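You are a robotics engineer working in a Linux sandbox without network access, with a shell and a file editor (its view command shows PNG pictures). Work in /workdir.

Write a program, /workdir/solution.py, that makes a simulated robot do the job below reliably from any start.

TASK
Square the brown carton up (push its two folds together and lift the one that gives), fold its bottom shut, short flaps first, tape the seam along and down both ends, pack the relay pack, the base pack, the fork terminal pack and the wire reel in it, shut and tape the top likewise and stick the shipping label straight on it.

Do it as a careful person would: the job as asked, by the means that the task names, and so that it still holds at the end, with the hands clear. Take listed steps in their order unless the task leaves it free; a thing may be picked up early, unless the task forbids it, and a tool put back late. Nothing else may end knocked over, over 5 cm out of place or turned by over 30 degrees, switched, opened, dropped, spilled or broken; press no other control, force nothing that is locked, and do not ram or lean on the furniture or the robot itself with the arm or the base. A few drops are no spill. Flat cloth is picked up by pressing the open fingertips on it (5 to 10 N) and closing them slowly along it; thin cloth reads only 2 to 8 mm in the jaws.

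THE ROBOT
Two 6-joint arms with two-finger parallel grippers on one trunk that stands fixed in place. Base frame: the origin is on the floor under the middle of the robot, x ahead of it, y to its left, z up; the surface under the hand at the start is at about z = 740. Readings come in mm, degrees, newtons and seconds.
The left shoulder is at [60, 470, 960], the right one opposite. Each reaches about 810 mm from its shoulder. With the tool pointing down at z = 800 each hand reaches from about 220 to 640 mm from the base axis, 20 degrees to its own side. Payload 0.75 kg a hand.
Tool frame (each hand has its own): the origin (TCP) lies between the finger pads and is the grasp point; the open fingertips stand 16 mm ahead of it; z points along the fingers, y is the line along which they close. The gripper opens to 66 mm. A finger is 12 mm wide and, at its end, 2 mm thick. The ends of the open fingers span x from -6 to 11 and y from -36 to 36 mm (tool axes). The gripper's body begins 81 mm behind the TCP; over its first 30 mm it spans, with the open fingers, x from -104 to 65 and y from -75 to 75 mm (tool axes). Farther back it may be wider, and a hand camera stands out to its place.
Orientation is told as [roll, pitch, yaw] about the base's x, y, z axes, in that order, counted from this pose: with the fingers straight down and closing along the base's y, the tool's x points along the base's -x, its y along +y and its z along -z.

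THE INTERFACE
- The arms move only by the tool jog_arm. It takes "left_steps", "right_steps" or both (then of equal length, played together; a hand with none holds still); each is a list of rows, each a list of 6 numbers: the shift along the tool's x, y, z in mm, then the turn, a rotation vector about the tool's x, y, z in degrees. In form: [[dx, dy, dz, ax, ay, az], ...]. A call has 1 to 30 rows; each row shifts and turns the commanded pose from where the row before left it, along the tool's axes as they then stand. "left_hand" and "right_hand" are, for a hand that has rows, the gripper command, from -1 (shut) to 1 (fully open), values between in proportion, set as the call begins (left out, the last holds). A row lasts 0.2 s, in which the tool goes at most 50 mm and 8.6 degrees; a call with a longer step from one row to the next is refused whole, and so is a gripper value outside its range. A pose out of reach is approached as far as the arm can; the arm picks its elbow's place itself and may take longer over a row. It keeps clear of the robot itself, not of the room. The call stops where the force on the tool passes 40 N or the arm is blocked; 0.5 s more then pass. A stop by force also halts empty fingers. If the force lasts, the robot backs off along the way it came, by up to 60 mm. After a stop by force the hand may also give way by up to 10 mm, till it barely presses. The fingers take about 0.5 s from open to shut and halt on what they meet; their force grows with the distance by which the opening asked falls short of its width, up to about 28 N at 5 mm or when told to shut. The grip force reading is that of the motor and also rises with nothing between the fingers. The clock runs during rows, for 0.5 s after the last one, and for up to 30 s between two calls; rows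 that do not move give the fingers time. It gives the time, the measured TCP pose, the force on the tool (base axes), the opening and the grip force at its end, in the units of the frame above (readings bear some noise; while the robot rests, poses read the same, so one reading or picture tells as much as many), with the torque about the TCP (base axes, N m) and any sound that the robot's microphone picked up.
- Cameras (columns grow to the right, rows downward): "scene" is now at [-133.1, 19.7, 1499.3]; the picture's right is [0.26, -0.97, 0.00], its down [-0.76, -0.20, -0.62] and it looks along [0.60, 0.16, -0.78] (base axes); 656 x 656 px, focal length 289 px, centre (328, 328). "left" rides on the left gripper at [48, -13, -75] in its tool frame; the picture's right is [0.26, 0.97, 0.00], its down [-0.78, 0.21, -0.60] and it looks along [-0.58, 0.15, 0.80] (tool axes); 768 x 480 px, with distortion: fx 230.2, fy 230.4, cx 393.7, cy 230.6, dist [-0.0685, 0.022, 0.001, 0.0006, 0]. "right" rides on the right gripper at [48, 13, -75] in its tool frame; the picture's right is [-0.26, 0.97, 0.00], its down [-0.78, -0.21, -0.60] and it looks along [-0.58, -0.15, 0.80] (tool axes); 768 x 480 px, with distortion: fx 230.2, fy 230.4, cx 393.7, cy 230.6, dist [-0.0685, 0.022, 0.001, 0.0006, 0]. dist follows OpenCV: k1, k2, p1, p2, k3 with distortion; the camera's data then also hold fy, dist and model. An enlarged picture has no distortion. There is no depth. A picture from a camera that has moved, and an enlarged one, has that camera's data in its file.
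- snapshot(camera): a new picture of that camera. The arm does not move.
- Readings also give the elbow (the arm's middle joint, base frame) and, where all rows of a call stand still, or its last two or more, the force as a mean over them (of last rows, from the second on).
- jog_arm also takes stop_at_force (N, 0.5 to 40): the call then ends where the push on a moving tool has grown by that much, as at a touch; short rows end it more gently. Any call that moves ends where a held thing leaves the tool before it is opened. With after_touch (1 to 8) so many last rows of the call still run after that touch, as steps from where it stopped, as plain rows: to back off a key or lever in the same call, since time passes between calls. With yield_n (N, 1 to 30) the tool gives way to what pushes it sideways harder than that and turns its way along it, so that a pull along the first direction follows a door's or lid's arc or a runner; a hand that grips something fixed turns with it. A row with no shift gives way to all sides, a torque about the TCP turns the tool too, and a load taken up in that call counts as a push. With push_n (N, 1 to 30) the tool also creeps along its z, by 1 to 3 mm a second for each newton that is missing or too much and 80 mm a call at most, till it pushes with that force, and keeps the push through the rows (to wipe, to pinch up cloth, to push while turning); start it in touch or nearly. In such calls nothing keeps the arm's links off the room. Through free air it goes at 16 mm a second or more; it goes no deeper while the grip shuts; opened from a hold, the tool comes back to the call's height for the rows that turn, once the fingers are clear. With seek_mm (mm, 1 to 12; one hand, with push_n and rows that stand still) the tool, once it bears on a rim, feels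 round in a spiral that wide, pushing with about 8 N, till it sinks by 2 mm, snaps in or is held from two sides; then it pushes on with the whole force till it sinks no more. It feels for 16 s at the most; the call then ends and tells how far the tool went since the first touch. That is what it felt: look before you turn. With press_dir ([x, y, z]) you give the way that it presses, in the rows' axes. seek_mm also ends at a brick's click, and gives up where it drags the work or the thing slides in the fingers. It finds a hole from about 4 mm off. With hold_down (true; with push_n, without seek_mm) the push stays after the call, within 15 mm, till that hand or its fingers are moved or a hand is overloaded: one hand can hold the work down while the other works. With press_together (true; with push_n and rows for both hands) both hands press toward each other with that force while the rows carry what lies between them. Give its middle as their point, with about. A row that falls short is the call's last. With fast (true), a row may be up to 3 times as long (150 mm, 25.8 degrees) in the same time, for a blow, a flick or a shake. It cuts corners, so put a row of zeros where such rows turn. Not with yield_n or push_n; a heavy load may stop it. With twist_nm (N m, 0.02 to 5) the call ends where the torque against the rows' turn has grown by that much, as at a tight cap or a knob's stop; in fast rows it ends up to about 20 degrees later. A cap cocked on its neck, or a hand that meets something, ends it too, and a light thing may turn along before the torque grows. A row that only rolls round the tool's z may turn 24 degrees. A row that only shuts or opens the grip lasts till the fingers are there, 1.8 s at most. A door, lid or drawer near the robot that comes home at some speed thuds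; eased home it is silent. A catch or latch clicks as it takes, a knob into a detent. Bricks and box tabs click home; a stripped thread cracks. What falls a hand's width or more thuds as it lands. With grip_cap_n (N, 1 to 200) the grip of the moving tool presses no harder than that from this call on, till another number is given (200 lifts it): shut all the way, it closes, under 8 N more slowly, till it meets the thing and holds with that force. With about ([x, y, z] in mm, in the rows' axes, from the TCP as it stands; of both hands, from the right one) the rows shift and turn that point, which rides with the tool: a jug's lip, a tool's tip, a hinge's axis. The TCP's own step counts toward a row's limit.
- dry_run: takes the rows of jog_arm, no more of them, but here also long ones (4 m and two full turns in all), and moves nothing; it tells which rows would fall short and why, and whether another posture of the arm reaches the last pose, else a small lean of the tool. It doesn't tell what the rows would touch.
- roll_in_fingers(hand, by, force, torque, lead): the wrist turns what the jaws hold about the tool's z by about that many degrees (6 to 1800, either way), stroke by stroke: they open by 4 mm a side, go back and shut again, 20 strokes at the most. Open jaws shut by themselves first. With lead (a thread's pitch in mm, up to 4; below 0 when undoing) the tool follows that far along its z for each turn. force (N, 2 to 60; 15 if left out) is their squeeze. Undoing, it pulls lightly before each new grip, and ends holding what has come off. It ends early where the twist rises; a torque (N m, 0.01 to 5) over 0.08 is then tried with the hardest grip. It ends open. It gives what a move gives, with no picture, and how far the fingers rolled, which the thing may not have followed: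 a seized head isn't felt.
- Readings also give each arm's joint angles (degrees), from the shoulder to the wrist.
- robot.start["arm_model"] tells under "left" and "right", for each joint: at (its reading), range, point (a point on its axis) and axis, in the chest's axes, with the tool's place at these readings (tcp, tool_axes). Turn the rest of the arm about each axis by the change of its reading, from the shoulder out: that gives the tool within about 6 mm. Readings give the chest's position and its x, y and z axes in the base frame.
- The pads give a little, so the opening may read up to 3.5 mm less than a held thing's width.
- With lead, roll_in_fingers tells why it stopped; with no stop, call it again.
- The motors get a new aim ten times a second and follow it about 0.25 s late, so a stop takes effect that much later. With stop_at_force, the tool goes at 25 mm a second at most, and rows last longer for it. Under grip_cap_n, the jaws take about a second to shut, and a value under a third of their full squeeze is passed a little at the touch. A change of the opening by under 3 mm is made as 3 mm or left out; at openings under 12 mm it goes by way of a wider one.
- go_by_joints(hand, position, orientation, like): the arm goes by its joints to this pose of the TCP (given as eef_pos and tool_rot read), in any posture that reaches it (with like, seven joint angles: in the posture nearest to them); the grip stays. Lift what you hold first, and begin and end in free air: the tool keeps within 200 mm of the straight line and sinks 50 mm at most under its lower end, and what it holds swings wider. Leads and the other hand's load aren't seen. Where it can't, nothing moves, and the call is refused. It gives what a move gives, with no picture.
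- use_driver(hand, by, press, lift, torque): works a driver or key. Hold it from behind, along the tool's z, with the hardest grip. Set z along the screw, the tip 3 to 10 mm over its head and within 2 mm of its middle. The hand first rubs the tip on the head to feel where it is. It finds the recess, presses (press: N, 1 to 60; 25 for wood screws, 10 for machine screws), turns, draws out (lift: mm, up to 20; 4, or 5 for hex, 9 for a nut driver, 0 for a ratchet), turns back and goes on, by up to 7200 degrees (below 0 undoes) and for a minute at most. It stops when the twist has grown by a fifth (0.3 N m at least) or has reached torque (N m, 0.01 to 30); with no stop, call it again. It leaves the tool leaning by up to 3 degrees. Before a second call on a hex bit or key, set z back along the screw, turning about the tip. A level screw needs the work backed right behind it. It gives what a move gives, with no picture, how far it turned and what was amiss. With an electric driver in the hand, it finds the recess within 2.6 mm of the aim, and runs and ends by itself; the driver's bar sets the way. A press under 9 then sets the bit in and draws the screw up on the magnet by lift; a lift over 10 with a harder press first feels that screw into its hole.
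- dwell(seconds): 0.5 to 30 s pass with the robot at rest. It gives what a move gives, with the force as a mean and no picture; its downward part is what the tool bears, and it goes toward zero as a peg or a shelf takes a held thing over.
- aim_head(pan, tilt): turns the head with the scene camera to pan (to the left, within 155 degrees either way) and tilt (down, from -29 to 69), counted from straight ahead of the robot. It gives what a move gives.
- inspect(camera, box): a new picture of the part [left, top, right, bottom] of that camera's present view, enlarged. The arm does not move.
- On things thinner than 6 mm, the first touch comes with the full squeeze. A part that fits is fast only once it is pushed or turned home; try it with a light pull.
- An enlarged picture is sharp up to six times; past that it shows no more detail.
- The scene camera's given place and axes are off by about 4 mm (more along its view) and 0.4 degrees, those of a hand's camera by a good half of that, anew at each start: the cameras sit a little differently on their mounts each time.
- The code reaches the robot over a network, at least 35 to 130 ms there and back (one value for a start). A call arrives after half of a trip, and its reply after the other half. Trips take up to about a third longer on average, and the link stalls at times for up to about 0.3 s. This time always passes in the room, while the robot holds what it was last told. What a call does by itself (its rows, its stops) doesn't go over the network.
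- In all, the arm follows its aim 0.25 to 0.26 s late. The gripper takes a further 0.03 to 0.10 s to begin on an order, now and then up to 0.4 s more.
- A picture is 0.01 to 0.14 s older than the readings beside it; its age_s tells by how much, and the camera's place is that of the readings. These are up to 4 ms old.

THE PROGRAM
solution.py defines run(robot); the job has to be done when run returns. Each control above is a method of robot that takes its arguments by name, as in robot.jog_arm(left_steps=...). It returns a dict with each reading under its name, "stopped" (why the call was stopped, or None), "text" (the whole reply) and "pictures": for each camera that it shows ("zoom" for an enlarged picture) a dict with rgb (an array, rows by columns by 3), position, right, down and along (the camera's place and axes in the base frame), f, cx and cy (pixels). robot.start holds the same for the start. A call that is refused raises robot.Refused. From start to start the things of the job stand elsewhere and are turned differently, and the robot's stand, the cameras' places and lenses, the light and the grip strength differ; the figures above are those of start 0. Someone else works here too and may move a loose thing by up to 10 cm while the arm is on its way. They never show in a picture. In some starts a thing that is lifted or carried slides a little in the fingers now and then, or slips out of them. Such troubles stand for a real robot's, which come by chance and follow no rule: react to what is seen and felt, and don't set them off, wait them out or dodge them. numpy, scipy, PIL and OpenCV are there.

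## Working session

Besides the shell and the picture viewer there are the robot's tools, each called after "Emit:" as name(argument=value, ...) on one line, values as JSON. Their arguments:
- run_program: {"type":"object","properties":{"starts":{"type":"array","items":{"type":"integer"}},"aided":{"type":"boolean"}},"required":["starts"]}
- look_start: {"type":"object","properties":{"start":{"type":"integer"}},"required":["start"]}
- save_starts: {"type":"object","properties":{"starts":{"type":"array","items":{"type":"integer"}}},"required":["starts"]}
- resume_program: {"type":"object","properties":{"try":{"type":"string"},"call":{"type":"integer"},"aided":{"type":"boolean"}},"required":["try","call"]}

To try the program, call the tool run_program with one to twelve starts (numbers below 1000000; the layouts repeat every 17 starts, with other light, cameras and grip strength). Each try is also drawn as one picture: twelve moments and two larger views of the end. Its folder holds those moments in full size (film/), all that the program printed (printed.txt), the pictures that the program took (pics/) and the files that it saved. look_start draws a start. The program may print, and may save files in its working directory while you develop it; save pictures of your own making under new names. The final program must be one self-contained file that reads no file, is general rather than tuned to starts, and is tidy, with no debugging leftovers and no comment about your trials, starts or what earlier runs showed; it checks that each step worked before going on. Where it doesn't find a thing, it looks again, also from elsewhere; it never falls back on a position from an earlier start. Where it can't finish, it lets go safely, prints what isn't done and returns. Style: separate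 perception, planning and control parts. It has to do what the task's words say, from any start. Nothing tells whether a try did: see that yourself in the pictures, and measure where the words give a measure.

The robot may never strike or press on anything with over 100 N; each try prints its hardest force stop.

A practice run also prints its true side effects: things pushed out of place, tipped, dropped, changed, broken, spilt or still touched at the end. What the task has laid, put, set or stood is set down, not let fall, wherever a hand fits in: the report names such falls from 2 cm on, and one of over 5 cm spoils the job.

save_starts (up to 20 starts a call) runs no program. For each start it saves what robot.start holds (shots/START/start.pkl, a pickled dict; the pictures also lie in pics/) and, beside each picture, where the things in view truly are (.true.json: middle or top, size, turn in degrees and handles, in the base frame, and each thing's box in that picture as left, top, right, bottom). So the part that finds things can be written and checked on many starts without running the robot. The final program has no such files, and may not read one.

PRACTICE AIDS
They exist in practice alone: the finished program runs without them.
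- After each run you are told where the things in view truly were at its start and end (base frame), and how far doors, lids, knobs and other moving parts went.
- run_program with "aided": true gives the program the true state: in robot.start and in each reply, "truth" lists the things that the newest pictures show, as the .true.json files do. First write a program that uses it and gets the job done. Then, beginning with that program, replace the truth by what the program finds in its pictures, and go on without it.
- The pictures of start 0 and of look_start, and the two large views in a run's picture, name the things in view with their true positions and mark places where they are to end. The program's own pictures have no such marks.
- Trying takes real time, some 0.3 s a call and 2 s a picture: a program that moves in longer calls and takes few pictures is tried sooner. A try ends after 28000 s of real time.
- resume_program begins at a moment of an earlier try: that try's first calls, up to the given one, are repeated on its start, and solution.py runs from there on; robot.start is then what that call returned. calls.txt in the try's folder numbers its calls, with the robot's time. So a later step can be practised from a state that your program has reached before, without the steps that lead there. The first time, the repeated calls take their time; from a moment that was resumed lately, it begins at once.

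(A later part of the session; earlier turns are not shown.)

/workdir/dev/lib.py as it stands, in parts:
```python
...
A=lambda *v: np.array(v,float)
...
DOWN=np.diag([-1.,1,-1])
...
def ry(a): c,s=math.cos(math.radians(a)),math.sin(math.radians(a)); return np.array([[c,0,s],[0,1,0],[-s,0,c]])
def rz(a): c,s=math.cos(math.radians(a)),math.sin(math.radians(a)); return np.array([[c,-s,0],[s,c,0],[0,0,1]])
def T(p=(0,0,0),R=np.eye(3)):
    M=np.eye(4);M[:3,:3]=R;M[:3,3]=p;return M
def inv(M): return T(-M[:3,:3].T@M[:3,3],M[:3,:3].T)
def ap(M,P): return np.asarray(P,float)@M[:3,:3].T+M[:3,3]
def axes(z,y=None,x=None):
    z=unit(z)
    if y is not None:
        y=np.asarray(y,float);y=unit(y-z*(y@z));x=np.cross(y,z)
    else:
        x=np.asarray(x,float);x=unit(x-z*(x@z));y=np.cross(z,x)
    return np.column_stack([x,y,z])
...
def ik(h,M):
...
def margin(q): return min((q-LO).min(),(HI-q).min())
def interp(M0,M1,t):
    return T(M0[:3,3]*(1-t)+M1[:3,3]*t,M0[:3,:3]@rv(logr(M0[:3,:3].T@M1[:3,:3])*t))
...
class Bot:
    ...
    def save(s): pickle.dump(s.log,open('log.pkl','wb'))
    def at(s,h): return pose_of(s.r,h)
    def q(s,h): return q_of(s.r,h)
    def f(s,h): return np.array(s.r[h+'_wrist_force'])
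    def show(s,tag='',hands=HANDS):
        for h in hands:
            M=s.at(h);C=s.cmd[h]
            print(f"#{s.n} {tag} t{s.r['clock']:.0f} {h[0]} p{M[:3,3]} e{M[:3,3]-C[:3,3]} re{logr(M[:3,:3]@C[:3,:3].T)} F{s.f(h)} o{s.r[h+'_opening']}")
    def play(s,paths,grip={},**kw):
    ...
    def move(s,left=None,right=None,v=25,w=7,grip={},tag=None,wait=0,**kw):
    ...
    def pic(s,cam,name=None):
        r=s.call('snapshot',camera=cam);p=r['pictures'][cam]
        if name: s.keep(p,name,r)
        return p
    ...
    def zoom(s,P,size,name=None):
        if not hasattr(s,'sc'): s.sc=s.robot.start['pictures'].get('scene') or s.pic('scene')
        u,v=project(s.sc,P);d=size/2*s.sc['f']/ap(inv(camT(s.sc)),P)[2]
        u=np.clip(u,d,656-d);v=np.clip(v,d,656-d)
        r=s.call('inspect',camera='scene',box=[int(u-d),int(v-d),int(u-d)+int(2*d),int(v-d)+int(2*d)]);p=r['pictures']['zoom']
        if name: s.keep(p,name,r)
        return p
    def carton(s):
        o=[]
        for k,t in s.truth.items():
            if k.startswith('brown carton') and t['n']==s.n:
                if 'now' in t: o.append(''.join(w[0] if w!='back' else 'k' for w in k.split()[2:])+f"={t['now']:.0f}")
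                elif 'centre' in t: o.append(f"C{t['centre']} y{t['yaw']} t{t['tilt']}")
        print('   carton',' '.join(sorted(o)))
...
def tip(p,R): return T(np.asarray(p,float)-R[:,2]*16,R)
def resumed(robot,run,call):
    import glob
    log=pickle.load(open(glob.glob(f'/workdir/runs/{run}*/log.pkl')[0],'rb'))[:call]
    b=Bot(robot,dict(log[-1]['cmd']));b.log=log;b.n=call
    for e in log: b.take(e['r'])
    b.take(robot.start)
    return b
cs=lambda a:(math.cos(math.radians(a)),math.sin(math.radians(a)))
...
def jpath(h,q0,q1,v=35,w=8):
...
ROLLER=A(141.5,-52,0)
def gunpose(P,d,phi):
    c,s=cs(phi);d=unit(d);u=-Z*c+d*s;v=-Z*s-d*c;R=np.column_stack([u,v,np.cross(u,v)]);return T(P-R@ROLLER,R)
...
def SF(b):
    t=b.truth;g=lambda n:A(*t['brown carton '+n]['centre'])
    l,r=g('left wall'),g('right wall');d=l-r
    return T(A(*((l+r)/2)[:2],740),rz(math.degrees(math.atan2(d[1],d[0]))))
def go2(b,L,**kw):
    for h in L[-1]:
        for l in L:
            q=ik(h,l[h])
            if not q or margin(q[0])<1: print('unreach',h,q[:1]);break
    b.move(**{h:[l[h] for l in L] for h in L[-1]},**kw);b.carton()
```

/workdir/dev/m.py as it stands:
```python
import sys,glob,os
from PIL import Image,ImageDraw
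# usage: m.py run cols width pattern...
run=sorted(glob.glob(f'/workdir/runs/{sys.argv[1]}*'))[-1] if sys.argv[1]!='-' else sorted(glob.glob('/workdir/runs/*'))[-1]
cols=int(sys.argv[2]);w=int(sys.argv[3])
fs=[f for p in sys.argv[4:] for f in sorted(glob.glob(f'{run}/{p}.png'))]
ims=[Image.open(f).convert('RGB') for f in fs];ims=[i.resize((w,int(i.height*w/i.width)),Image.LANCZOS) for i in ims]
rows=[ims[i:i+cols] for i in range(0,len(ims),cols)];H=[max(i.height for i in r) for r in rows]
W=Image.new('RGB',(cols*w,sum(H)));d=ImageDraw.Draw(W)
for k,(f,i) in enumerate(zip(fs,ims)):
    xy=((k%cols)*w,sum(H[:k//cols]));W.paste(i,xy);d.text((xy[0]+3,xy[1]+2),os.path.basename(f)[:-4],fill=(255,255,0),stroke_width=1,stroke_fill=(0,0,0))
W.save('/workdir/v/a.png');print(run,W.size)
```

View /workdir/v/a.png

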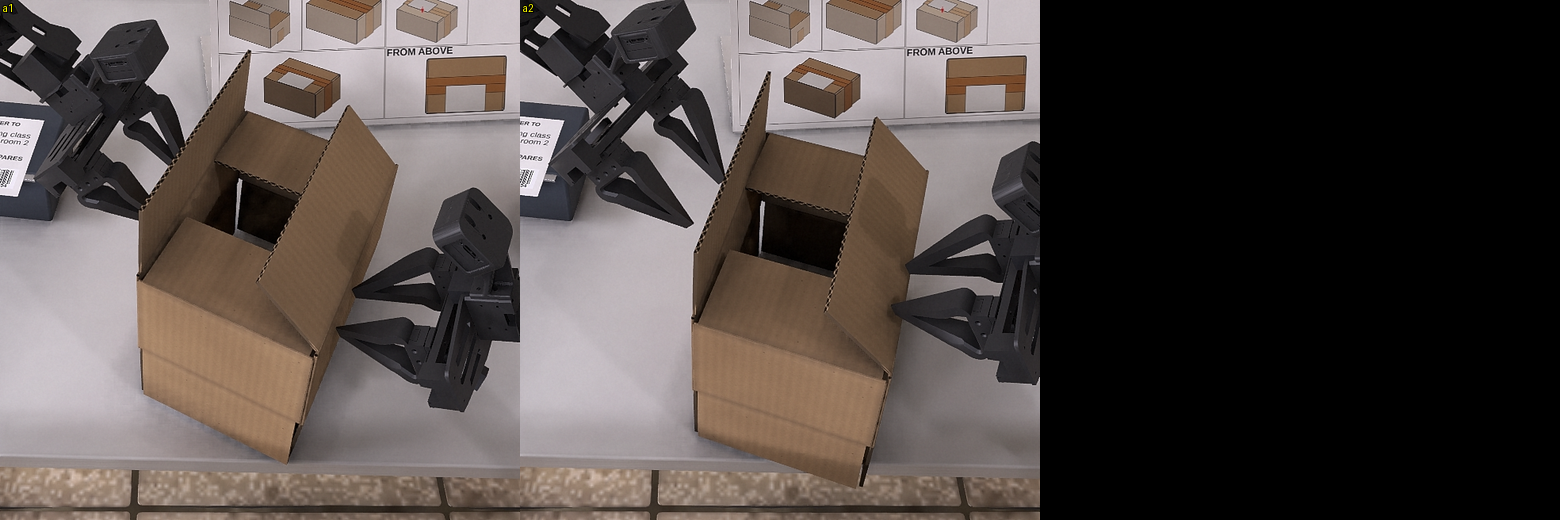

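```bash
cd /workdir; cat > solution.py <<'E'
import sys; sys.path.insert(0,'/workdir/dev')
from lib import *
def run(robot):
    b=resumed(robot,'029',71)
    try:
        go=lambda L,**kw:go2(b,L,**kw)
        S=SF(b);sg={'left':-1,'right':1};print(S[:3,3])
        def P(h,y,z,t): s=sg[h];return {h:S@tip((15,s*y,z),axes((0,-s*cs(t)[0],-cs(t)[1]),x=(0,0,-1)))}
        def lg(h,a,r,t): return P(h,79-r*cs(a)[1],186+r*cs(a)[0],t)
        def N(y,z,t):
            R=axes((0,-cs(t)[0],-cs(t)[1]),x=(1,0,0));return {'right':S@tip(A(15,y,z)+34*A(0,cs(t)[1],-cs(t)[0]),R)}
        def ng(a,r,t): return N(79-r*cs(a)[1],184+r*cs(a)[0],t)
        go([lg('left',-25,150,45)|ng(-25,130,70),P('left',100,195,25)|ng(-25,70,55),P('left',76,195,25)|ng(-2,52,50)],grip={'right':66,'left':55})
        go([ng(a,50+a*.1,50+a*.2)|P('left',np.interp(a,(0,20,45,90),(76,60,62,76)),195,25) for a in (0,10,20,30,45,60,75,90)],v=8,tag='r90')
        go([N(14,166,68)|P('left',100,200,25),N(14,164,68)|lg('left',-20,75,25),N(14,164,68)|lg('left',-2,64,25)],v=12,tag='swap');b.zoom(A(385,-50,880),450,'a0')
        for aa in ((0,10),(20,),(30,),(45,),(60,75,90)): go([lg('left',a,64-a*.15,25+a*.15)|N(np.interp(a,(0,30,50,90),(14,2,2,12)),164,68) for a in aa],v=8,tag=f'{aa[-1]}')
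        b.zoom(A(385,-50,880),450,'a1');print(b.n)
    finally: b.save()
E
```

```text
(no output)
```

Emit:
resume_program(try="029_start10", call=71, aided=true)

```text
start 10: the program ran to its end; ended at 227 s after 12 calls; force stops 0; side effects: spares carton back bottom is still touched; spares carton front bottom is still touched; picture: runs/033_start10/film.png
truly, at the start (base frame, mm): brown carton middle [475.0, -16.0, 742.0], turned -96.0 degrees; relay pack middle [403.0, 147.0, 759.0], turned -83.0 degrees; brown carton inside top [430.0, -11.0, 818.0], turned -96.0 degrees; base pack middle [348.0, 294.0, 757.0], turned -166.0 degrees; fork terminal pack middle [436.0, 254.0, 755.0], turned -13.0 degrees; wire reel middle [490.0, 353.0, 758.0], turned 61.0 degrees; shipping label middle [575.0, 216.0, 815.0], turned -96.0 degrees; brown carton front bottom flap middle [386.0, -6.0, 742.0], turned to 0.0 degrees (shut 90.0, open 0.0); brown carton left bottom flap middle [394.0, 28.0, 748.0], turned to 0.0 degrees (shut 90.0, open 0.0); brown carton back bottom flap middle [371.0, -156.0, 751.0], turned to 0.0 degrees (shut 90.0, open 0.0); brown carton left wall middle [479.0, 19.0, 748.0], turned to 2.0 degrees (shut 90.0, open 0.0); brown carton back wall middle [459.0, -165.0, 751.0], turned to 178.0 degrees (shut 90.0, open 0.0); label feeder middle [601.0, 214.0, 777.0], turned -96.0 degrees; brown carton left top flap middle [563.0, 10.0, 748.0], turned to 0.0 degrees (shut 90.0, open 0.0); brown carton front top flap middle [563.0, -25.0, 742.0], turned to 0.0 degrees (shut 90.0, open 0.0); brown carton back top flap middle [547.0, -174.0, 751.0], turned to 0.0 degrees (shut 90.0, open 0.0)
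truly, at the end (base frame, mm): brown carton middle [358.0, -101.0, 865.0], turned -24.0 degrees; relay pack middle [410.0, 329.0, 759.0], turned -91.0 degrees; brown carton inside top [389.0, -31.0, 908.0], turned -24.0 degrees; base pack middle [322.0, 367.0, 757.0], turned -130.0 degrees; fork terminal pack middle [440.0, 387.0, 755.0], turned -1.0 degrees; wire reel middle [490.0, 353.0, 758.0], turned 61.0 degrees; shipping label middle [576.0, 217.0, 815.0], turned -96.0 degrees; brown carton front bottom flap middle [374.0, -66.0, 915.0], turned to 90.3 degrees (shut 90.0, open 0.0); brown carton back bottom flap middle [408.0, 3.0, 913.0], turned to 90.3 degrees (shut 90.0, open 0.0); brown carton left bottom flap middle [323.0, -2.0, 910.0], turned to 90.0 degrees (shut 90.0, open 0.0); brown carton back wall middle [423.0, 37.0, 862.0], turned to 91.2 degrees (shut 90.0, open 0.0); brown carton right bottom flap middle [458.0, -61.0, 910.0], turned to 90.1 degrees (shut 90.0, open 0.0); brown carton left wall middle [289.0, 14.0, 864.0], turned to 88.8 degrees (shut 90.0, open 0.0); brown carton front top flap middle [354.0, -110.0, 777.0], turned to -12.8 degrees (shut 90.0, open 0.0); brown carton right wall middle [493.0, -78.0, 864.0], turned to 88.8 degrees (shut 90.0, open 0.0); brown carton back top flap middle [418.0, 25.0, 776.0], turned to 19.1 degrees (shut 90.0, open 0.0)
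truly, parts that move: brown carton front bottom flap turns from 90 (shut) to 0 (open) degrees: 0 at the start, 0 to 90.3 on the way, 90.3 at the end; brown carton left bottom flap turns from 90 (shut) to 0 (open) degrees: 0 at the start, 0 to 90 on the way, 90 at the end; brown carton back bottom flap turns from 90 (shut) to 0 (open) degrees: 0 at the start, 0 to 90.3 on the way, 90.3 at the end; brown carton left wall turns from 90 (shut) to 0 (open) degrees: 2 at the start, 2 to 88.8 on the way, 88.8 at the end; brown carton back wall turns from 90 (shut) to 0 (open) degrees: 178 at the start, 91.2 to 178 on the way, 91.2 at the end; brown carton left top flap turns from 90 (shut) to 0 (open) degrees: 0 at the start, 0 to 1.3 on the way, 1.3 at the end; brown carton front top flap turns from 90 (shut) to 0 (open) degrees: 0 at the start, -12.9 to 1.4 on the way, -12.8 at the end; brown carton back top flap turns from 90 (shut) to 0 (open) degrees: 0 at the start, 0 to 19.1 on the way, 19.1 at the end
[378.  -53.5 740. ]
   carton C[342.0, -126.0, 866.0] y-25.0 t90 fbf=1 ftf=1 kbf=0 ktf=0 kw=92 lbf=86 lw=88 rbf=89 rw=88
#74 r90 t218 l p[410.4  42.6 928.9] e[  8.5   7.5 -12.9] re[1.6 0.6 1.6] F[5.  1.1 0.4] o55.4
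#74 r90 t218 r p[ 342.8 -103.1  925.8] e[ 2.3 -3.5 -0.3] re[-0.   0.1 -0.4] F[ -6.2 -12.8   8.4] o65.5
   carton C[349.0, -121.0, 866.0] y-24.0 t90 fbf=90 ftf=-2 kbf=0 ktf=4 kw=91 lbf=90 lw=89 rbf=90 rw=89
#75 swap t221 l p[414.8  52.3 978.9] e[ 10.7  12.5 -17.8] re[1.6 1.  1.6] F[-5.3  8.2 -1.9] o55.4
#75 swap t221 r p[348.8 -89.1 923.1] e[ 5.8  5.1 17. ] re[ 2.1 -1.4 -0.5] F[-3.2 -7.3 19.7] o66.0
   carton C[355.0, -107.0, 866.0] y-24.0 t91 fbf=90 ftf=-9 kbf=6 kw=91 lbf=90 ltf=1 lw=89 rbf=90 rw=89
#78 10 t223 l p[415.4  45.1 979.9] e[ 16.8  17.3 -14.8] re[1.2 0.8 2.4] F[-5.9 10.2 -0.7] o55.4
#78 10 t223 r p[349.4 -87.5 923. ] e[ 4.8  3.  16.9] re[ 1.9 -1.3 -0.4] F[-10.  -14.5  19.3] o65.8
   carton C[356.0, -106.0, 865.0] y-24.0 t91 fbf=90 ftf=-10 kbf=13 kw=91 lbf=90 ltf=1 lw=89 rbf=90 rw=89
#79 20 t224 l p[412.7  36.7 980.4] e[ 18.4  18.2 -10.4] re[0.9 0.4 2.3] F[-6.7 13.4  1.3] o55.4
#79 20 t224 r p[350.8 -85.1 922.5] e[ 4.5  1.8 16.4] re[ 1.7 -1.1 -0.4] F[ -9.1 -14.5  18.1] o65.8
   carton C[357.0, -103.0, 865.0] y-24.0 t91 fbf=90 ftf=-12 kbf=23 kw=91 lbf=90 ltf=1 lw=89 rbf=90 rw=89
#80 30 t224 l p[409.5  29.  976.3] e[18.9 18.8 -9.1] re[0.7 0.5 2.6] F[-7.5 13.4  2.4] o55.4
#80 30 t224 r p[351.8 -83.1 922.3] e[ 3.8  0.1 16.2] re[ 1.5 -1.  -0.4] F[-10.4 -16.6  19.7] o65.3
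   carton C[358.0, -101.0, 865.0] y-24.0 t91 fbf=90 ftf=-13 kbf=34 kw=91 lbf=90 ltf=1 lw=89 rbf=90 rw=89
#81 45 t225 l p[404.7  18.  967.3] e[18.7 17.9 -7.6] re[0.6 0.4 2.4] F[-3.6 11.7  3.5] o55.2
#81 45 t225 r p[351.9 -83.1 922.3] e[ 3.9  0.1 16.2] re[ 1.4 -1.  -0.4] F[-10.3 -16.4  19.5] o65.3
   carton C[358.0, -101.0, 865.0] y-24.0 t91 fbf=90 ftf=-13 kbf=50 kw=91 lbf=90 ltf=1 lw=89 rbf=90 rw=89
#82 90 t227 l p[381.1 -10.9 936.4] e[-0.3 -0.9  0.4] re[-0.7  0.2  0.5] F[-3.8  2.7  6.6] o55.4
#82 90 t227 r p[351.2 -83.4 921.7] e[ 7.4  8.9 15.6] re[ 2.2 -1.5 -0.7] F[ 1.9  2.3 17.3] o66.0
   carton C[358.0, -101.0, 865.0] y-24.0 t91 fbf=90 ftf=-13 kbf=90 ktf=19 kw=91 lbf=90 lw=89 rbf=90 rw=89
83
```

```bash
cd /workdir; cat runs/033*/printed.txt | tail -32; python3 dev/m.py - 3 520 'a?'
```

```text
[378.  -53.5 740. ]
   carton C[342.0, -126.0, 866.0] y-25.0 t90 fbf=1 ftf=1 kbf=0 ktf=0 kw=92 lbf=86 lw=88 rbf=89 rw=88
#74 r90 t218 l p[410.4  42.6 928.9] e[  8.5   7.5 -12.9] re[1.6 0.6 1.6] F[5.  1.1 0.4] o55.4
#74 r90 t218 r p[ 342.8 -103.1  925.8] e[ 2.3 -3.5 -0.3] re[-0.   0.1 -0.4] F[ -6.2 -12.8   8.4] o65.5
   carton C[349.0, -121.0, 866.0] y-24.0 t90 fbf=90 ftf=-2 kbf=0 ktf=4 kw=91 lbf=90 lw=89 rbf=90 rw=89
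#75 swap t221 l p[414.8  52.3 978.9] e[ 10.7  12.5 -17.8] re[1.6 1.  1.6] F[-5.3  8.2 -1.9] o55.4
#75 swap t221 r p[348.8 -89.1 923.1] e[ 5.8  5.1 17. ] re[ 2.1 -1.4 -0.5] F[-3.2 -7.3 19.7] o66.0
   carton C[355.0, -107.0, 866.0] y-24.0 t91 fbf=90 ftf=-9 kbf=6 kw=91 lbf=90 ltf=1 lw=89 rbf=90 rw=89
#78 10 t223 l p[415.4  45.1 979.9] e[ 16.8  17.3 -14.8] re[1.2 0.8 2.4] F[-5.9 10.2 -0.7] o55.4
#78 10 t223 r p[349.4 -87.5 923. ] e[ 4.8  3.  16.9] re[ 1.9 -1.3 -0.4] F[-10.  -14.5  19.3] o65.8
   carton C[356.0, -106.0, 865.0] y-24.0 t91 fbf=90 ftf=-10 kbf=13 kw=91 lbf=90 ltf=1 lw=89 rbf=90 rw=89
#79 20 t224 l p[412.7  36.7 980.4] e[ 18.4  18.2 -10.4] re[0.9 0.4 2.3] F[-6.7 13.4  1.3] o55.4
#79 20 t224 r p[350.8 -85.1 922.5] e[ 4.5  1.8 16.4] re[ 1.7 -1.1 -0.4] F[ -9.1 -14.5  18.1] o65.8
   carton C[357.0, -103.0, 865.0] y-24.0 t91 fbf=90 ftf=-12 kbf=23 kw=91 lbf=90 ltf=1 lw=89 rbf=90 rw=89
#80 30 t224 l p[409.5  29.  976.3] e[18.9 18.8 -9.1] re[0.7 0.5 2.6] F[-7.5 13.4  2.4] o55.4
#80 30 t224 r p[351.8 -83.1 922.3] e[ 3.8  0.1 16.2] re[ 1.5 -1.  -0.4] F[-10.4 -16.6  19.7] o65.3
   carton C[358.0, -101.0, 865.0] y-24.0 t91 fbf=90 ftf=-13 kbf=34 kw=91 lbf=90 ltf=1 lw=89 rbf=90 rw=89
#81 45 t225 l p[404.7  18.  967.3] e[18.7 17.9 -7.6] re[0.6 0.4 2.4] F[-3.6 11.7  3.5] o55.2
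#81 45 t225 r p[351.9 -83.1 922.3] e[ 3.9  0.1 16.2] re[ 1.4 -1.  -0.4] F[-10.3 -16.4  19.5] o65.3
   carton C[358.0, -101.0, 865.0] y-24.0 t91 fbf=90 ftf=-13 kbf=50 kw=91 lbf=90 ltf=1 lw=89 rbf=90 rw=89
#82 90 t227 l p[381.1 -10.9 936.4] e[-0.3 -0.9  0.4] re[-0.7  0.2  0.5] F[-3.8  2.7  6.6] o55.4
#82 90 t227 r p[351.2 -83.4 921.7] e[ 7.4  8.9 15.6] re[ 2.2 -1.5 -0.7] F[ 1.9  2.3 17.3] o66.0
   carton C[358.0, -101.0, 865.0] y-24.0 t91 fbf=90 ftf=-13 kbf=90 ktf=19 kw=91 lbf=90 lw=89 rbf=90 rw=89
83
/workdir/runs/033_start10 (1560, 520)
```

View /workdir/v/a.png

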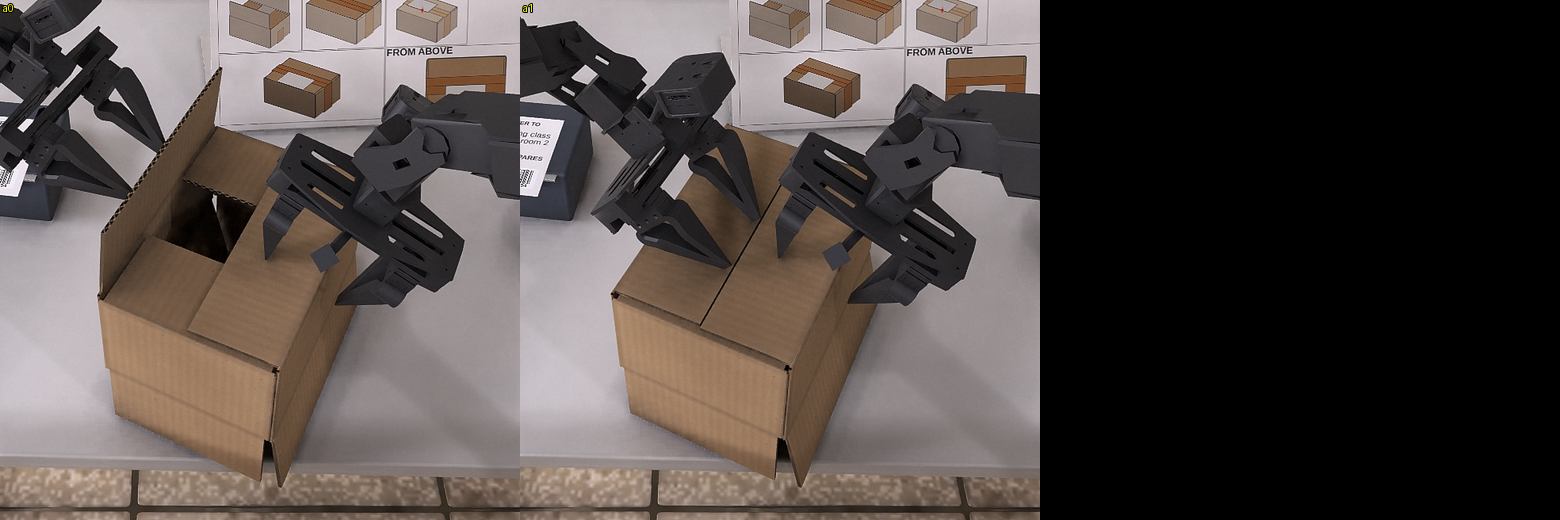

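```bash
cd /workdir; cat runs/013*/solution.py; cat > solution.py <<'E'
import sys; sys.path.insert(0,'/workdir/dev')
from lib import *
def run(robot):
    b=resumed(robot,'033',83)
    try:
        go=lambda L,**kw:go2(b,L,**kw)
        S=SF(b);sg={'left':-1,'right':1};print(S[:3,3])
        def L(y,z,t,x=15): return {'left':S@tip((x,y,z),axes((0,cs(t)[0],-cs(t)[1]),x=(0,0,-1)))}
        go([L(-15,186,22),L(14,186,18)],v=6,tag='over')
        go([L(14,166,18)],v=6,tag='press')
        go([{'right':T((-10,-30,90))@b.cmd['right']}]);b.zoom(A(385,-50,880),450,'a0')
        b.move(right=T((350,-420,1050),DOWN));b.pic('right')
        t=b.truth['red tape gun'];G=T(t['centre'],rz(t['yaw']))
        H0=T((-46,-17,-8),DOWN);H=T((-46,-17,-8),ry(-39)@DOWN)
        b.move(right=[G@T((0,0,90))@H0,G@H0],grip={'right':55},v=15)
        b.move(grip={'right':0},wait=6,grip_cap_n=14)
        b.move(right=G@T((0,0,260))@H0,v=10)
        b.move(grip={'right':0},wait=3,grip_cap_n=200);print(b.n)
        d=S[:3,0]
        for x,z in ((-150,120),(-122,120),(-122,188),(0,188),(122,188),(122,120)):
            print(x,z,[(phi,round(margin(q[0])) if (q:=ik('right',gunpose(ap(S,(x,0,z)),d,phi)@H)) else None) for phi in (-60,-40,-20,0,20,40,60,80)])
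        M=gunpose(ap(S,(-100,120,260)),d,0)@H
        b.play({'right':jpath('right',b.q('right'),ik('right',M)[0])});b.show('up');b.zoom(A(385,-100,980),700,'a1');b.carton();print(b.n,b.truth['red tape gun'])
    finally: b.save()
E
```

```text
import sys; sys.path.insert(0,'/workdir/dev')
from lib import *
def run(robot):
    b=Bot(robot)
    try:
        b.move(right=T((350,-420,1050),DOWN));b.pic('right')
        t=b.truth['red tape gun'];G=T(t['centre'],rz(t['yaw']))
        H0=T((-46,-17,-8),DOWN);H=T((-46,-17,-8),ry(-39)@DOWN)
        b.move(right=[G@T((0,0,90))@H0,G@H0],grip={'right':55},v=15,tag='at')
        b.move(grip={'right':0},wait=6,tag='shut',grip_cap_n=14)
        b.move(right=G@T((0,0,220))@H0,v=10,tag='lift');print(b.truth['red tape gun'],b.r['right_moment'])
        b.move(grip={'right':0},wait=3,tag='shut',grip_cap_n=200);b.pic('right','h')
        d=A(*cs(160),0);g=lambda s,z,phi:gunpose(A(500,-170,z)+d*s,d,phi)@H
        M=g(0,860,-20);print(ik('right',M))
        b.play({'right':jpath('right',ik('right',b.cmd['right'])[0],ik('right',M)[0],20,5)});b.show('up',['right'])
        RL=axes((0.0,-.6,-.8),x=(0,0,-1))
        b.move(left=[tip((480,40,850),RL),tip((480,40,746),RL)],v=15,tag='pin')
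        b.pic('scene');print(b.truth['red tape gun'],(b.at('right')@inv(H))[:3,3],ap(b.at('right')@inv(H),(-94,-17,0)))
        k=0
        for s,z,phi in ((0,770,-20),(0,752,-20),(40,752,-20),(90,752,-20),(110,790,-20),(120,820,-20),(120,820,10),(120,820,35),(120,860,35)):
            b.move(right=g(s,z,phi),v=5,w=3,tag=f'{s} {z} {phi}');b.zoom(A(440,-150,810),300,f't{k}');k+=1;print(b.truth['red tape gun']['foot_top_z'],b.r['right_moment'])
    finally: b.save()
```

Emit:
resume_program(try="033_start10", call=83, aided=true)

```text
start 10: the program ran to its end; ended at 255 s after 13 calls; force stops 0; side effects: spares carton back bottom is still touched; spares carton front bottom is still touched; spares gun is still touched; picture: runs/034_start10/film.png
truly, at the start (base frame, mm): brown carton middle [475.0, -16.0, 742.0], turned -96.0 degrees; relay pack middle [403.0, 147.0, 759.0], turned -83.0 degrees; brown carton inside top [430.0, -11.0, 818.0], turned -96.0 degrees; base pack middle [348.0, 294.0, 757.0], turned -166.0 degrees; fork terminal pack middle [436.0, 254.0, 755.0], turned -13.0 degrees; wire reel middle [490.0, 353.0, 758.0], turned 61.0 degrees; shipping label middle [575.0, 216.0, 815.0], turned -96.0 degrees; brown carton front bottom flap middle [386.0, -6.0, 742.0], turned to 0.0 degrees (shut 90.0, open 0.0); brown carton left bottom flap middle [394.0, 28.0, 748.0], turned to 0.0 degrees (shut 90.0, open 0.0); brown carton back bottom flap middle [371.0, -156.0, 751.0], turned to 0.0 degrees (shut 90.0, open 0.0); brown carton left wall middle [479.0, 19.0, 748.0], turned to 2.0 degrees (shut 90.0, open 0.0); brown carton back wall middle [459.0, -165.0, 751.0], turned to 178.0 degrees (shut 90.0, open 0.0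); label feeder middle [601.0, 214.0, 777.0], turned -96.0 degrees; brown carton left top flap middle [563.0, 10.0, 748.0], turned to 0.0 degrees (shut 90.0, open 0.0); brown carton front top flap middle [563.0, -25.0, 742.0], turned to 0.0 degrees (shut 90.0, open 0.0); brown carton back top flap middle [547.0, -174.0, 751.0], turned to 0.0 degrees (shut 90.0, open 0.0)
truly, at the end (base frame, mm): brown carton middle [352.0, -117.0, 866.0], turned -25.0 degrees; relay pack middle [410.0, 329.0, 759.0], turned -91.0 degrees; brown carton inside top [384.0, -47.0, 911.0], turned -25.0 degrees; base pack middle [322.0, 367.0, 757.0], turned -130.0 degrees; fork terminal pack middle [440.0, 387.0, 755.0], turned -1.0 degrees; wire reel middle [490.0, 353.0, 758.0], turned 61.0 degrees; shipping label middle [576.0, 217.0, 815.0], turned -96.0 degrees; brown carton back bottom flap middle [402.0, -12.0, 916.0], turned to 90.4 degrees (shut 90.0, open 0.0); brown carton front bottom flap middle [368.0, -82.0, 917.0], turned to 90.2 degrees (shut 90.0, open 0.0); brown carton left bottom flap middle [318.0, -17.0, 912.0], turned to 91.0 degrees (shut 90.0, open 0.0); red tape gun middle [479.0, -218.0, 1112.0], turned -117.0 degrees; brown carton right bottom flap middle [452.0, -77.0, 912.0], turned to 91.5 degrees (shut 90.0, open 0.0); brown carton back wall middle [418.0, 22.0, 866.0], turned to 90.9 degrees (shut 90.0, open 0.0); brown carton left wall middle [284.0, -1.0, 866.0], turned to 89.1 degrees (shut 90.0, open 0.0); brown carton right wall middle [487.0, -94.0, 866.0], turned to 89.1 degrees (shut 90.0, open 0.0); brown carton back top flap middle [416.0, 17.0, 777.0], turned to 7.9 degrees (shut 90.0, open 0.0)
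truly, parts that move: brown carton front bottom flap turns from 90 (shut) to 0 (open) degrees: 0 at the start, 0 to 91 on the way, 90.2 at the end; brown carton left bottom flap turns from 90 (shut) to 0 (open) degrees: 0 at the start, 0 to 102.3 on the way, 91 at the end; brown carton back bottom flap turns from 90 (shut) to 0 (open) degrees: 0 at the start, 0 to 90.8 on the way, 90.4 at the end; brown carton left wall turns from 90 (shut) to 0 (open) degrees: 2 at the start, 2 to 89.1 on the way, 89.1 at the end; brown carton back wall turns from 90 (shut) to 0 (open) degrees: 178 at the start, 90.9 to 178 on the way, 90.9 at the end; brown carton left top flap turns from 90 (shut) to 0 (open) degrees: 0 at the start, 0 to 1.3 on the way, 1.3 at the end; brown carton front top flap turns from 90 (shut) to 0 (open) degrees: 0 at the start, -12.9 to 1.4 on the way, -10 at the end; brown carton back top flap turns from 90 (shut) to 0 (open) degrees: 0 at the start, 0 to 19.1 on the way, 7.9 at the end
[391. -32. 740.]
#84 over t229 l p[385.  -14.8 932.8] e[7.2 9.9 1.9] re[0.  0.3 0.9] F[-13.   17.8  12.3] o53.8
   carton C[357.0, -104.0, 865.0] y-24.0 t91 fbf=90 ftf=-11 kbf=90 ktf=18 kw=91 lbf=91 lw=89 rbf=91 rw=89
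#85 press t231 l p[386.3 -16.8 931.8] e[ 8.5  7.9 20.9] re[-1.8  0.6  0.8] F[-16.   22.2  23. ] o53.8
   carton C[357.0, -105.0, 865.0] y-24.0 t91 fbf=91 ftf=-10 kbf=91 ktf=16 kw=91 lbf=102 lw=89 rbf=99 rw=89
   carton C[353.0, -116.0, 866.0] y-25.0 t90 fbf=90 kbf=90 ktf=9 kw=91 lbf=92 ltf=1 lw=89 rbf=92 rw=89
94
-150 120 [(-60, 52), (-40, 15), (-20, 46), (0, 42), (20, 20), (40, None), (60, None), (80, None)]
-122 120 [(-60, 52), (-40, 23), (-20, 40), (0, 45), (20, 28), (40, None), (60, None), (80, None)]
-122 188 [(-60, 37), (-40, -4), (-20, 34), (0, 39), (20, 23), (40, None), (60, None), (80, None)]
0 188 [(-60, 35), (-40, 17), (-20, 5), (0, 28), (20, 34), (40, 32), (60, 20), (80, 5)]
122 188 [(-60, 31), (-40, 26), (-20, 12), (0, 3), (20, 26), (40, 36), (60, 37), (80, 24)]
122 120 [(-60, 40), (-40, 40), (-20, 25), (0, 7), (20, 40), (40, 45), (60, 31), (80, 15)]
#95 up t255 l p[381.7 -28.1 934.3] e[ 3.9 -3.4 23.4] re[-2.4  0.7  1. ] F[-2.   3.3 21.2] o55.4
#95 up t255 r p[ 471.1 -189.6 1163.2] e[  3.1  -0.  -24.3] re[-2.   2.4  0.3] F[-5.7 -2.7 -8.9] o19.6
   carton C[352.0, -117.0, 866.0] y-25.0 t90 fbf=90 kbf=90 ktf=8 kw=91 lbf=91 lw=89 rbf=92 rw=89
96 {'name': 'red tape gun', 'centre': [479.0, -218.0, 1112.0], 'size': [307.0, 125.0, 58.0], 'yaw': -117.0, 'tilt': 78, 'foot_top_z': [954.0, 1271.0], 'handles': [[471.0, -196.0, 1204.0]], 'n': 96}
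```

```bash
cd /workdir; python3 dev/m.py - 2 760 'a?'
```

```text
/workdir/runs/034_start10 (1520, 760)
```

View /workdir/v/a.png

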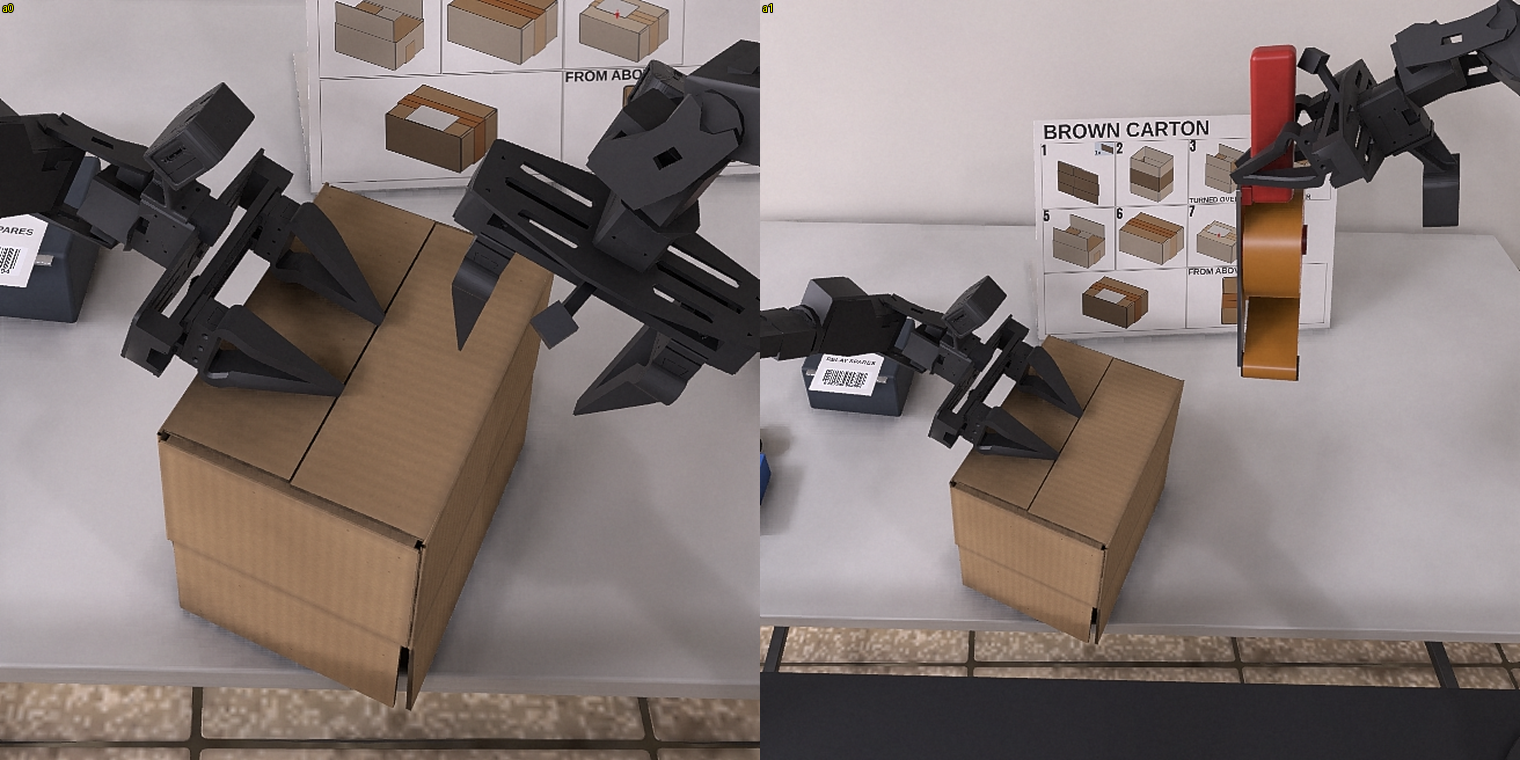

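```bash
cd /workdir; cat > solution.py <<'E'
import sys; sys.path.insert(0,'/workdir/dev')
from lib import *
def run(robot):
    b=resumed(robot,'034',96)
    try:
        S=SF(b);d=S[:3,0];H=T((-46,-17,-8),ry(-39)@DOWN)
        g=lambda x,z,phi,y=0:gunpose(ap(S,(x,y,z)),d,phi)@H
        def st(tag):
            t=b.truth['red tape gun'];G=b.at('right')@inv(H)
            print(b.n,tag,'roller',ap(inv(S)@G,ROLLER),'F',b.f('right')@S[:3,:3],'foot',t['foot_top_z'][0]-740,'c',ap(inv(S),t['centre']),'cG',ap(inv(S),G[:3,3]),'S',ap(inv(S),SF(b)[:3,3])[:2])
        b.move(right=[g(-160,260,15),g(-160,130,15)],v=12);st('pre')
        k=0
        for x,z,phi in ((-130,130,15),(-115,130,15),(-105,130,15),(-105,160,15),(-105,190,15),(-100,210,15),(-85,200,10),(-70,185,5),(-50,185,0),(-50,240,0)):
            b.move(right=g(x,z,phi),v=5,w=3);st(f'{x} {z}')
            if z>150: b.zoom(ap(S,(-80,0,180)),300,f't{k}');k+=1
        b.pic('right','h')
    finally: b.save()
E
```

```text
(no output)
```

Emit:
resume_program(try="034_start10", call=96, aided=true)

```text
start 10: the program ran to its end; ended at 282 s after 21 calls; force stops 0; side effects: spares carton back bottom is still touched; spares carton front bottom is still touched; spares gun is still touched; picture: runs/035_start10/film.png
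truly, at the start (base frame, mm): brown carton middle [475.0, -16.0, 742.0], turned -96.0 degrees; relay pack middle [403.0, 147.0, 759.0], turned -83.0 degrees; brown carton inside top [430.0, -11.0, 818.0], turned -96.0 degrees; base pack middle [348.0, 294.0, 757.0], turned -166.0 degrees; fork terminal pack middle [436.0, 254.0, 755.0], turned -13.0 degrees; wire reel middle [490.0, 353.0, 758.0], turned 61.0 degrees; shipping label middle [575.0, 216.0, 815.0], turned -96.0 degrees; brown carton front bottom flap middle [386.0, -6.0, 742.0], turned to 0.0 degrees (shut 90.0, open 0.0); brown carton left bottom flap middle [394.0, 28.0, 748.0], turned to 0.0 degrees (shut 90.0, open 0.0); brown carton back bottom flap middle [371.0, -156.0, 751.0], turned to 0.0 degrees (shut 90.0, open 0.0); brown carton left wall middle [479.0, 19.0, 748.0], turned to 2.0 degrees (shut 90.0, open 0.0); brown carton back wall middle [459.0, -165.0, 751.0], turned to 178.0 degrees (shut 90.0, open 0.0); label feeder middle [601.0, 214.0, 777.0], turned -96.0 degrees; brown carton left top flap middle [563.0, 10.0, 748.0], turned to 0.0 degrees (shut 90.0, open 0.0); brown carton front top flap middle [563.0, -25.0, 742.0], turned to 0.0 degrees (shut 90.0, open 0.0); brown carton back top flap middle [547.0, -174.0, 751.0], turned to 0.0 degrees (shut 90.0, open 0.0)
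truly, at the end (base frame, mm): brown carton middle [351.0, -117.0, 866.0], turned -25.0 degrees; relay pack middle [410.0, 329.0, 759.0], turned -91.0 degrees; brown carton inside top [383.0, -47.0, 911.0], turned -25.0 degrees; base pack middle [322.0, 367.0, 757.0], turned -130.0 degrees; fork terminal pack middle [440.0, 387.0, 755.0], turned -1.0 degrees; wire reel middle [490.0, 353.0, 758.0], turned 61.0 degrees; shipping label middle [576.0, 217.0, 815.0], turned -96.0 degrees; brown carton back bottom flap middle [402.0, -13.0, 917.0], turned to 90.4 degrees (shut 90.0, open 0.0); brown carton front bottom flap middle [367.0, -82.0, 917.0], turned to 90.1 degrees (shut 90.0, open 0.0); brown carton left bottom flap middle [317.0, -17.0, 913.0], turned to 90.5 degrees (shut 90.0, open 0.0); red tape gun middle [477.0, -105.0, 1092.0], turned -104.0 degrees; brown carton right bottom flap middle [452.0, -78.0, 912.0], turned to 91.0 degrees (shut 90.0, open 0.0); brown carton back wall middle [418.0, 21.0, 866.0], turned to 91.1 degrees (shut 90.0, open 0.0); brown carton left wall middle [283.0, -1.0, 866.0], turned to 88.9 degrees (shut 90.0, open 0.0); brown carton right wall middle [486.0, -95.0, 866.0], turned to 88.9 degrees (shut 90.0, open 0.0); brown carton left top flap middle [284.0, -1.0, 781.0], turned to 1.3 degrees (shut 90.0, open 0.0)
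truly, parts that move: brown carton front bottom flap turns from 90 (shut) to 0 (open) degrees: 0 at the start, 0 to 91 on the way, 90.1 at the end; brown carton left bottom flap turns from 90 (shut) to 0 (open) degrees: 0 at the start, 0 to 102.3 on the way, 90.5 at the end; brown carton back bottom flap turns from 90 (shut) to 0 (open) degrees: 0 at the start, 0 to 90.8 on the way, 90.4 at the end; brown carton left wall turns from 90 (shut) to 0 (open) degrees: 2 at the start, 2 to 89.1 on the way, 88.9 at the end; brown carton back wall turns from 90 (shut) to 0 (open) degrees: 178 at the start, 90.9 to 178 on the way, 91.1 at the end; brown carton left top flap turns from 90 (shut) to 0 (open) degrees: 0 at the start, 0 to 1.3 on the way, 1.3 at the end; brown carton front top flap turns from 90 (shut) to 0 (open) degrees: 0 at the start, -12.8 to 0 on the way, -1.3 at the end; brown carton back top flap turns from 90 (shut) to 0 (open) degrees: 0 at the start, 0 to 0 on the way, 0 at the end
  ! 97 ['right hand out of reach, approached as far as the arm can: row 11 (row 11: the arm is stretched; short by 13.0 mm and 1.0 degrees)']
goj index 2 is out of bounds for axis 0 with size 1
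98 pre roller [-142.8   28.9  227.2] F [-1.2 -0.5 -1.4] foot 172.0 c [-227.5   39.3  339. ] cG [-226.8   20.9  352.2] S [0.5 0.2]
99 -130 130 roller [-129.8   10.3  103.9] F [-10.4  -9.8  -2. ] foot 52.0 c [-222.    17.6  220. ] cG [-220.2    4.6  224.3] S [0.5 0.2]
100 -115 130 roller [-120.8   13.1   97.1] F [-15.5 -14.9  -4.9] foot 46.0 c [-212.5   20.9  213. ] cG [-211.1    6.9  217.7] S [0.5 0.2]
101 -105 130 roller [-120.1   16.1   97.7] F [-17.  -14.4  -3.5] foot 48.0 c [-210.6   24.   215. ] cG [-208.9   10.9  219.4] S [0.5 0.2]
102 -105 160 roller [-114.6   14.8  123. ] F [ -4.    0.5 -10.2] foot 72.0 c [-207.5   22.1  239. ] cG [-204.2    8.4  244. ] S [0.5 0.2]
105 -105 190 roller [-113.9   13.1  159. ] F [  2.3   4.9 -10.2] foot 108.0 c [-207.1   21.2  275. ] cG [-203.2    7.3  280.4] S [0.5 0.2]
107 -100 210 roller [-113.8   12.6  182.3] F [ 4.   7.6 -9.9] foot 132.0 c [-206.2   21.6  299. ] cG [-202.     7.7  304.5] S [0.5 0.2]
109 -85 200 roller [-111.2   13.6  169.5] F [-18.1 -13.3  -0.3] foot 130.0 c [-192.3   22.4  294. ] cG [-187.6    9.   299.4] S [0.5 0.2]
111 -70 185 roller [-103.3   15.1  156.2] F [-15.9 -12.6  -0.1] foot 132.0 c [-173.    23.6  288. ] cG [-165.6   10.5  293.4] S [0.5 0.2]
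113 -50 185 roller [-89.7  16.7 156.3] F [-16.  -11.9  -2.5] foot 131.0 c [-148.5   22.7  295. ] cG [-137.2    9.9  299.2] S [0.5 0.2]
115 -50 240 roller [-47.4   6.1 219.3] F [  5.4  11.5 -11.2] foot 195.0 c [-107.1   14.2  352. ] cG [-101.6   -0.9  359.8] S [0.7 0.9]
```

```bash
cd /workdir; python3 dev/m.py - 4 400 't?' h
```

```text
/workdir/runs/035_start10 (1600, 800)
```

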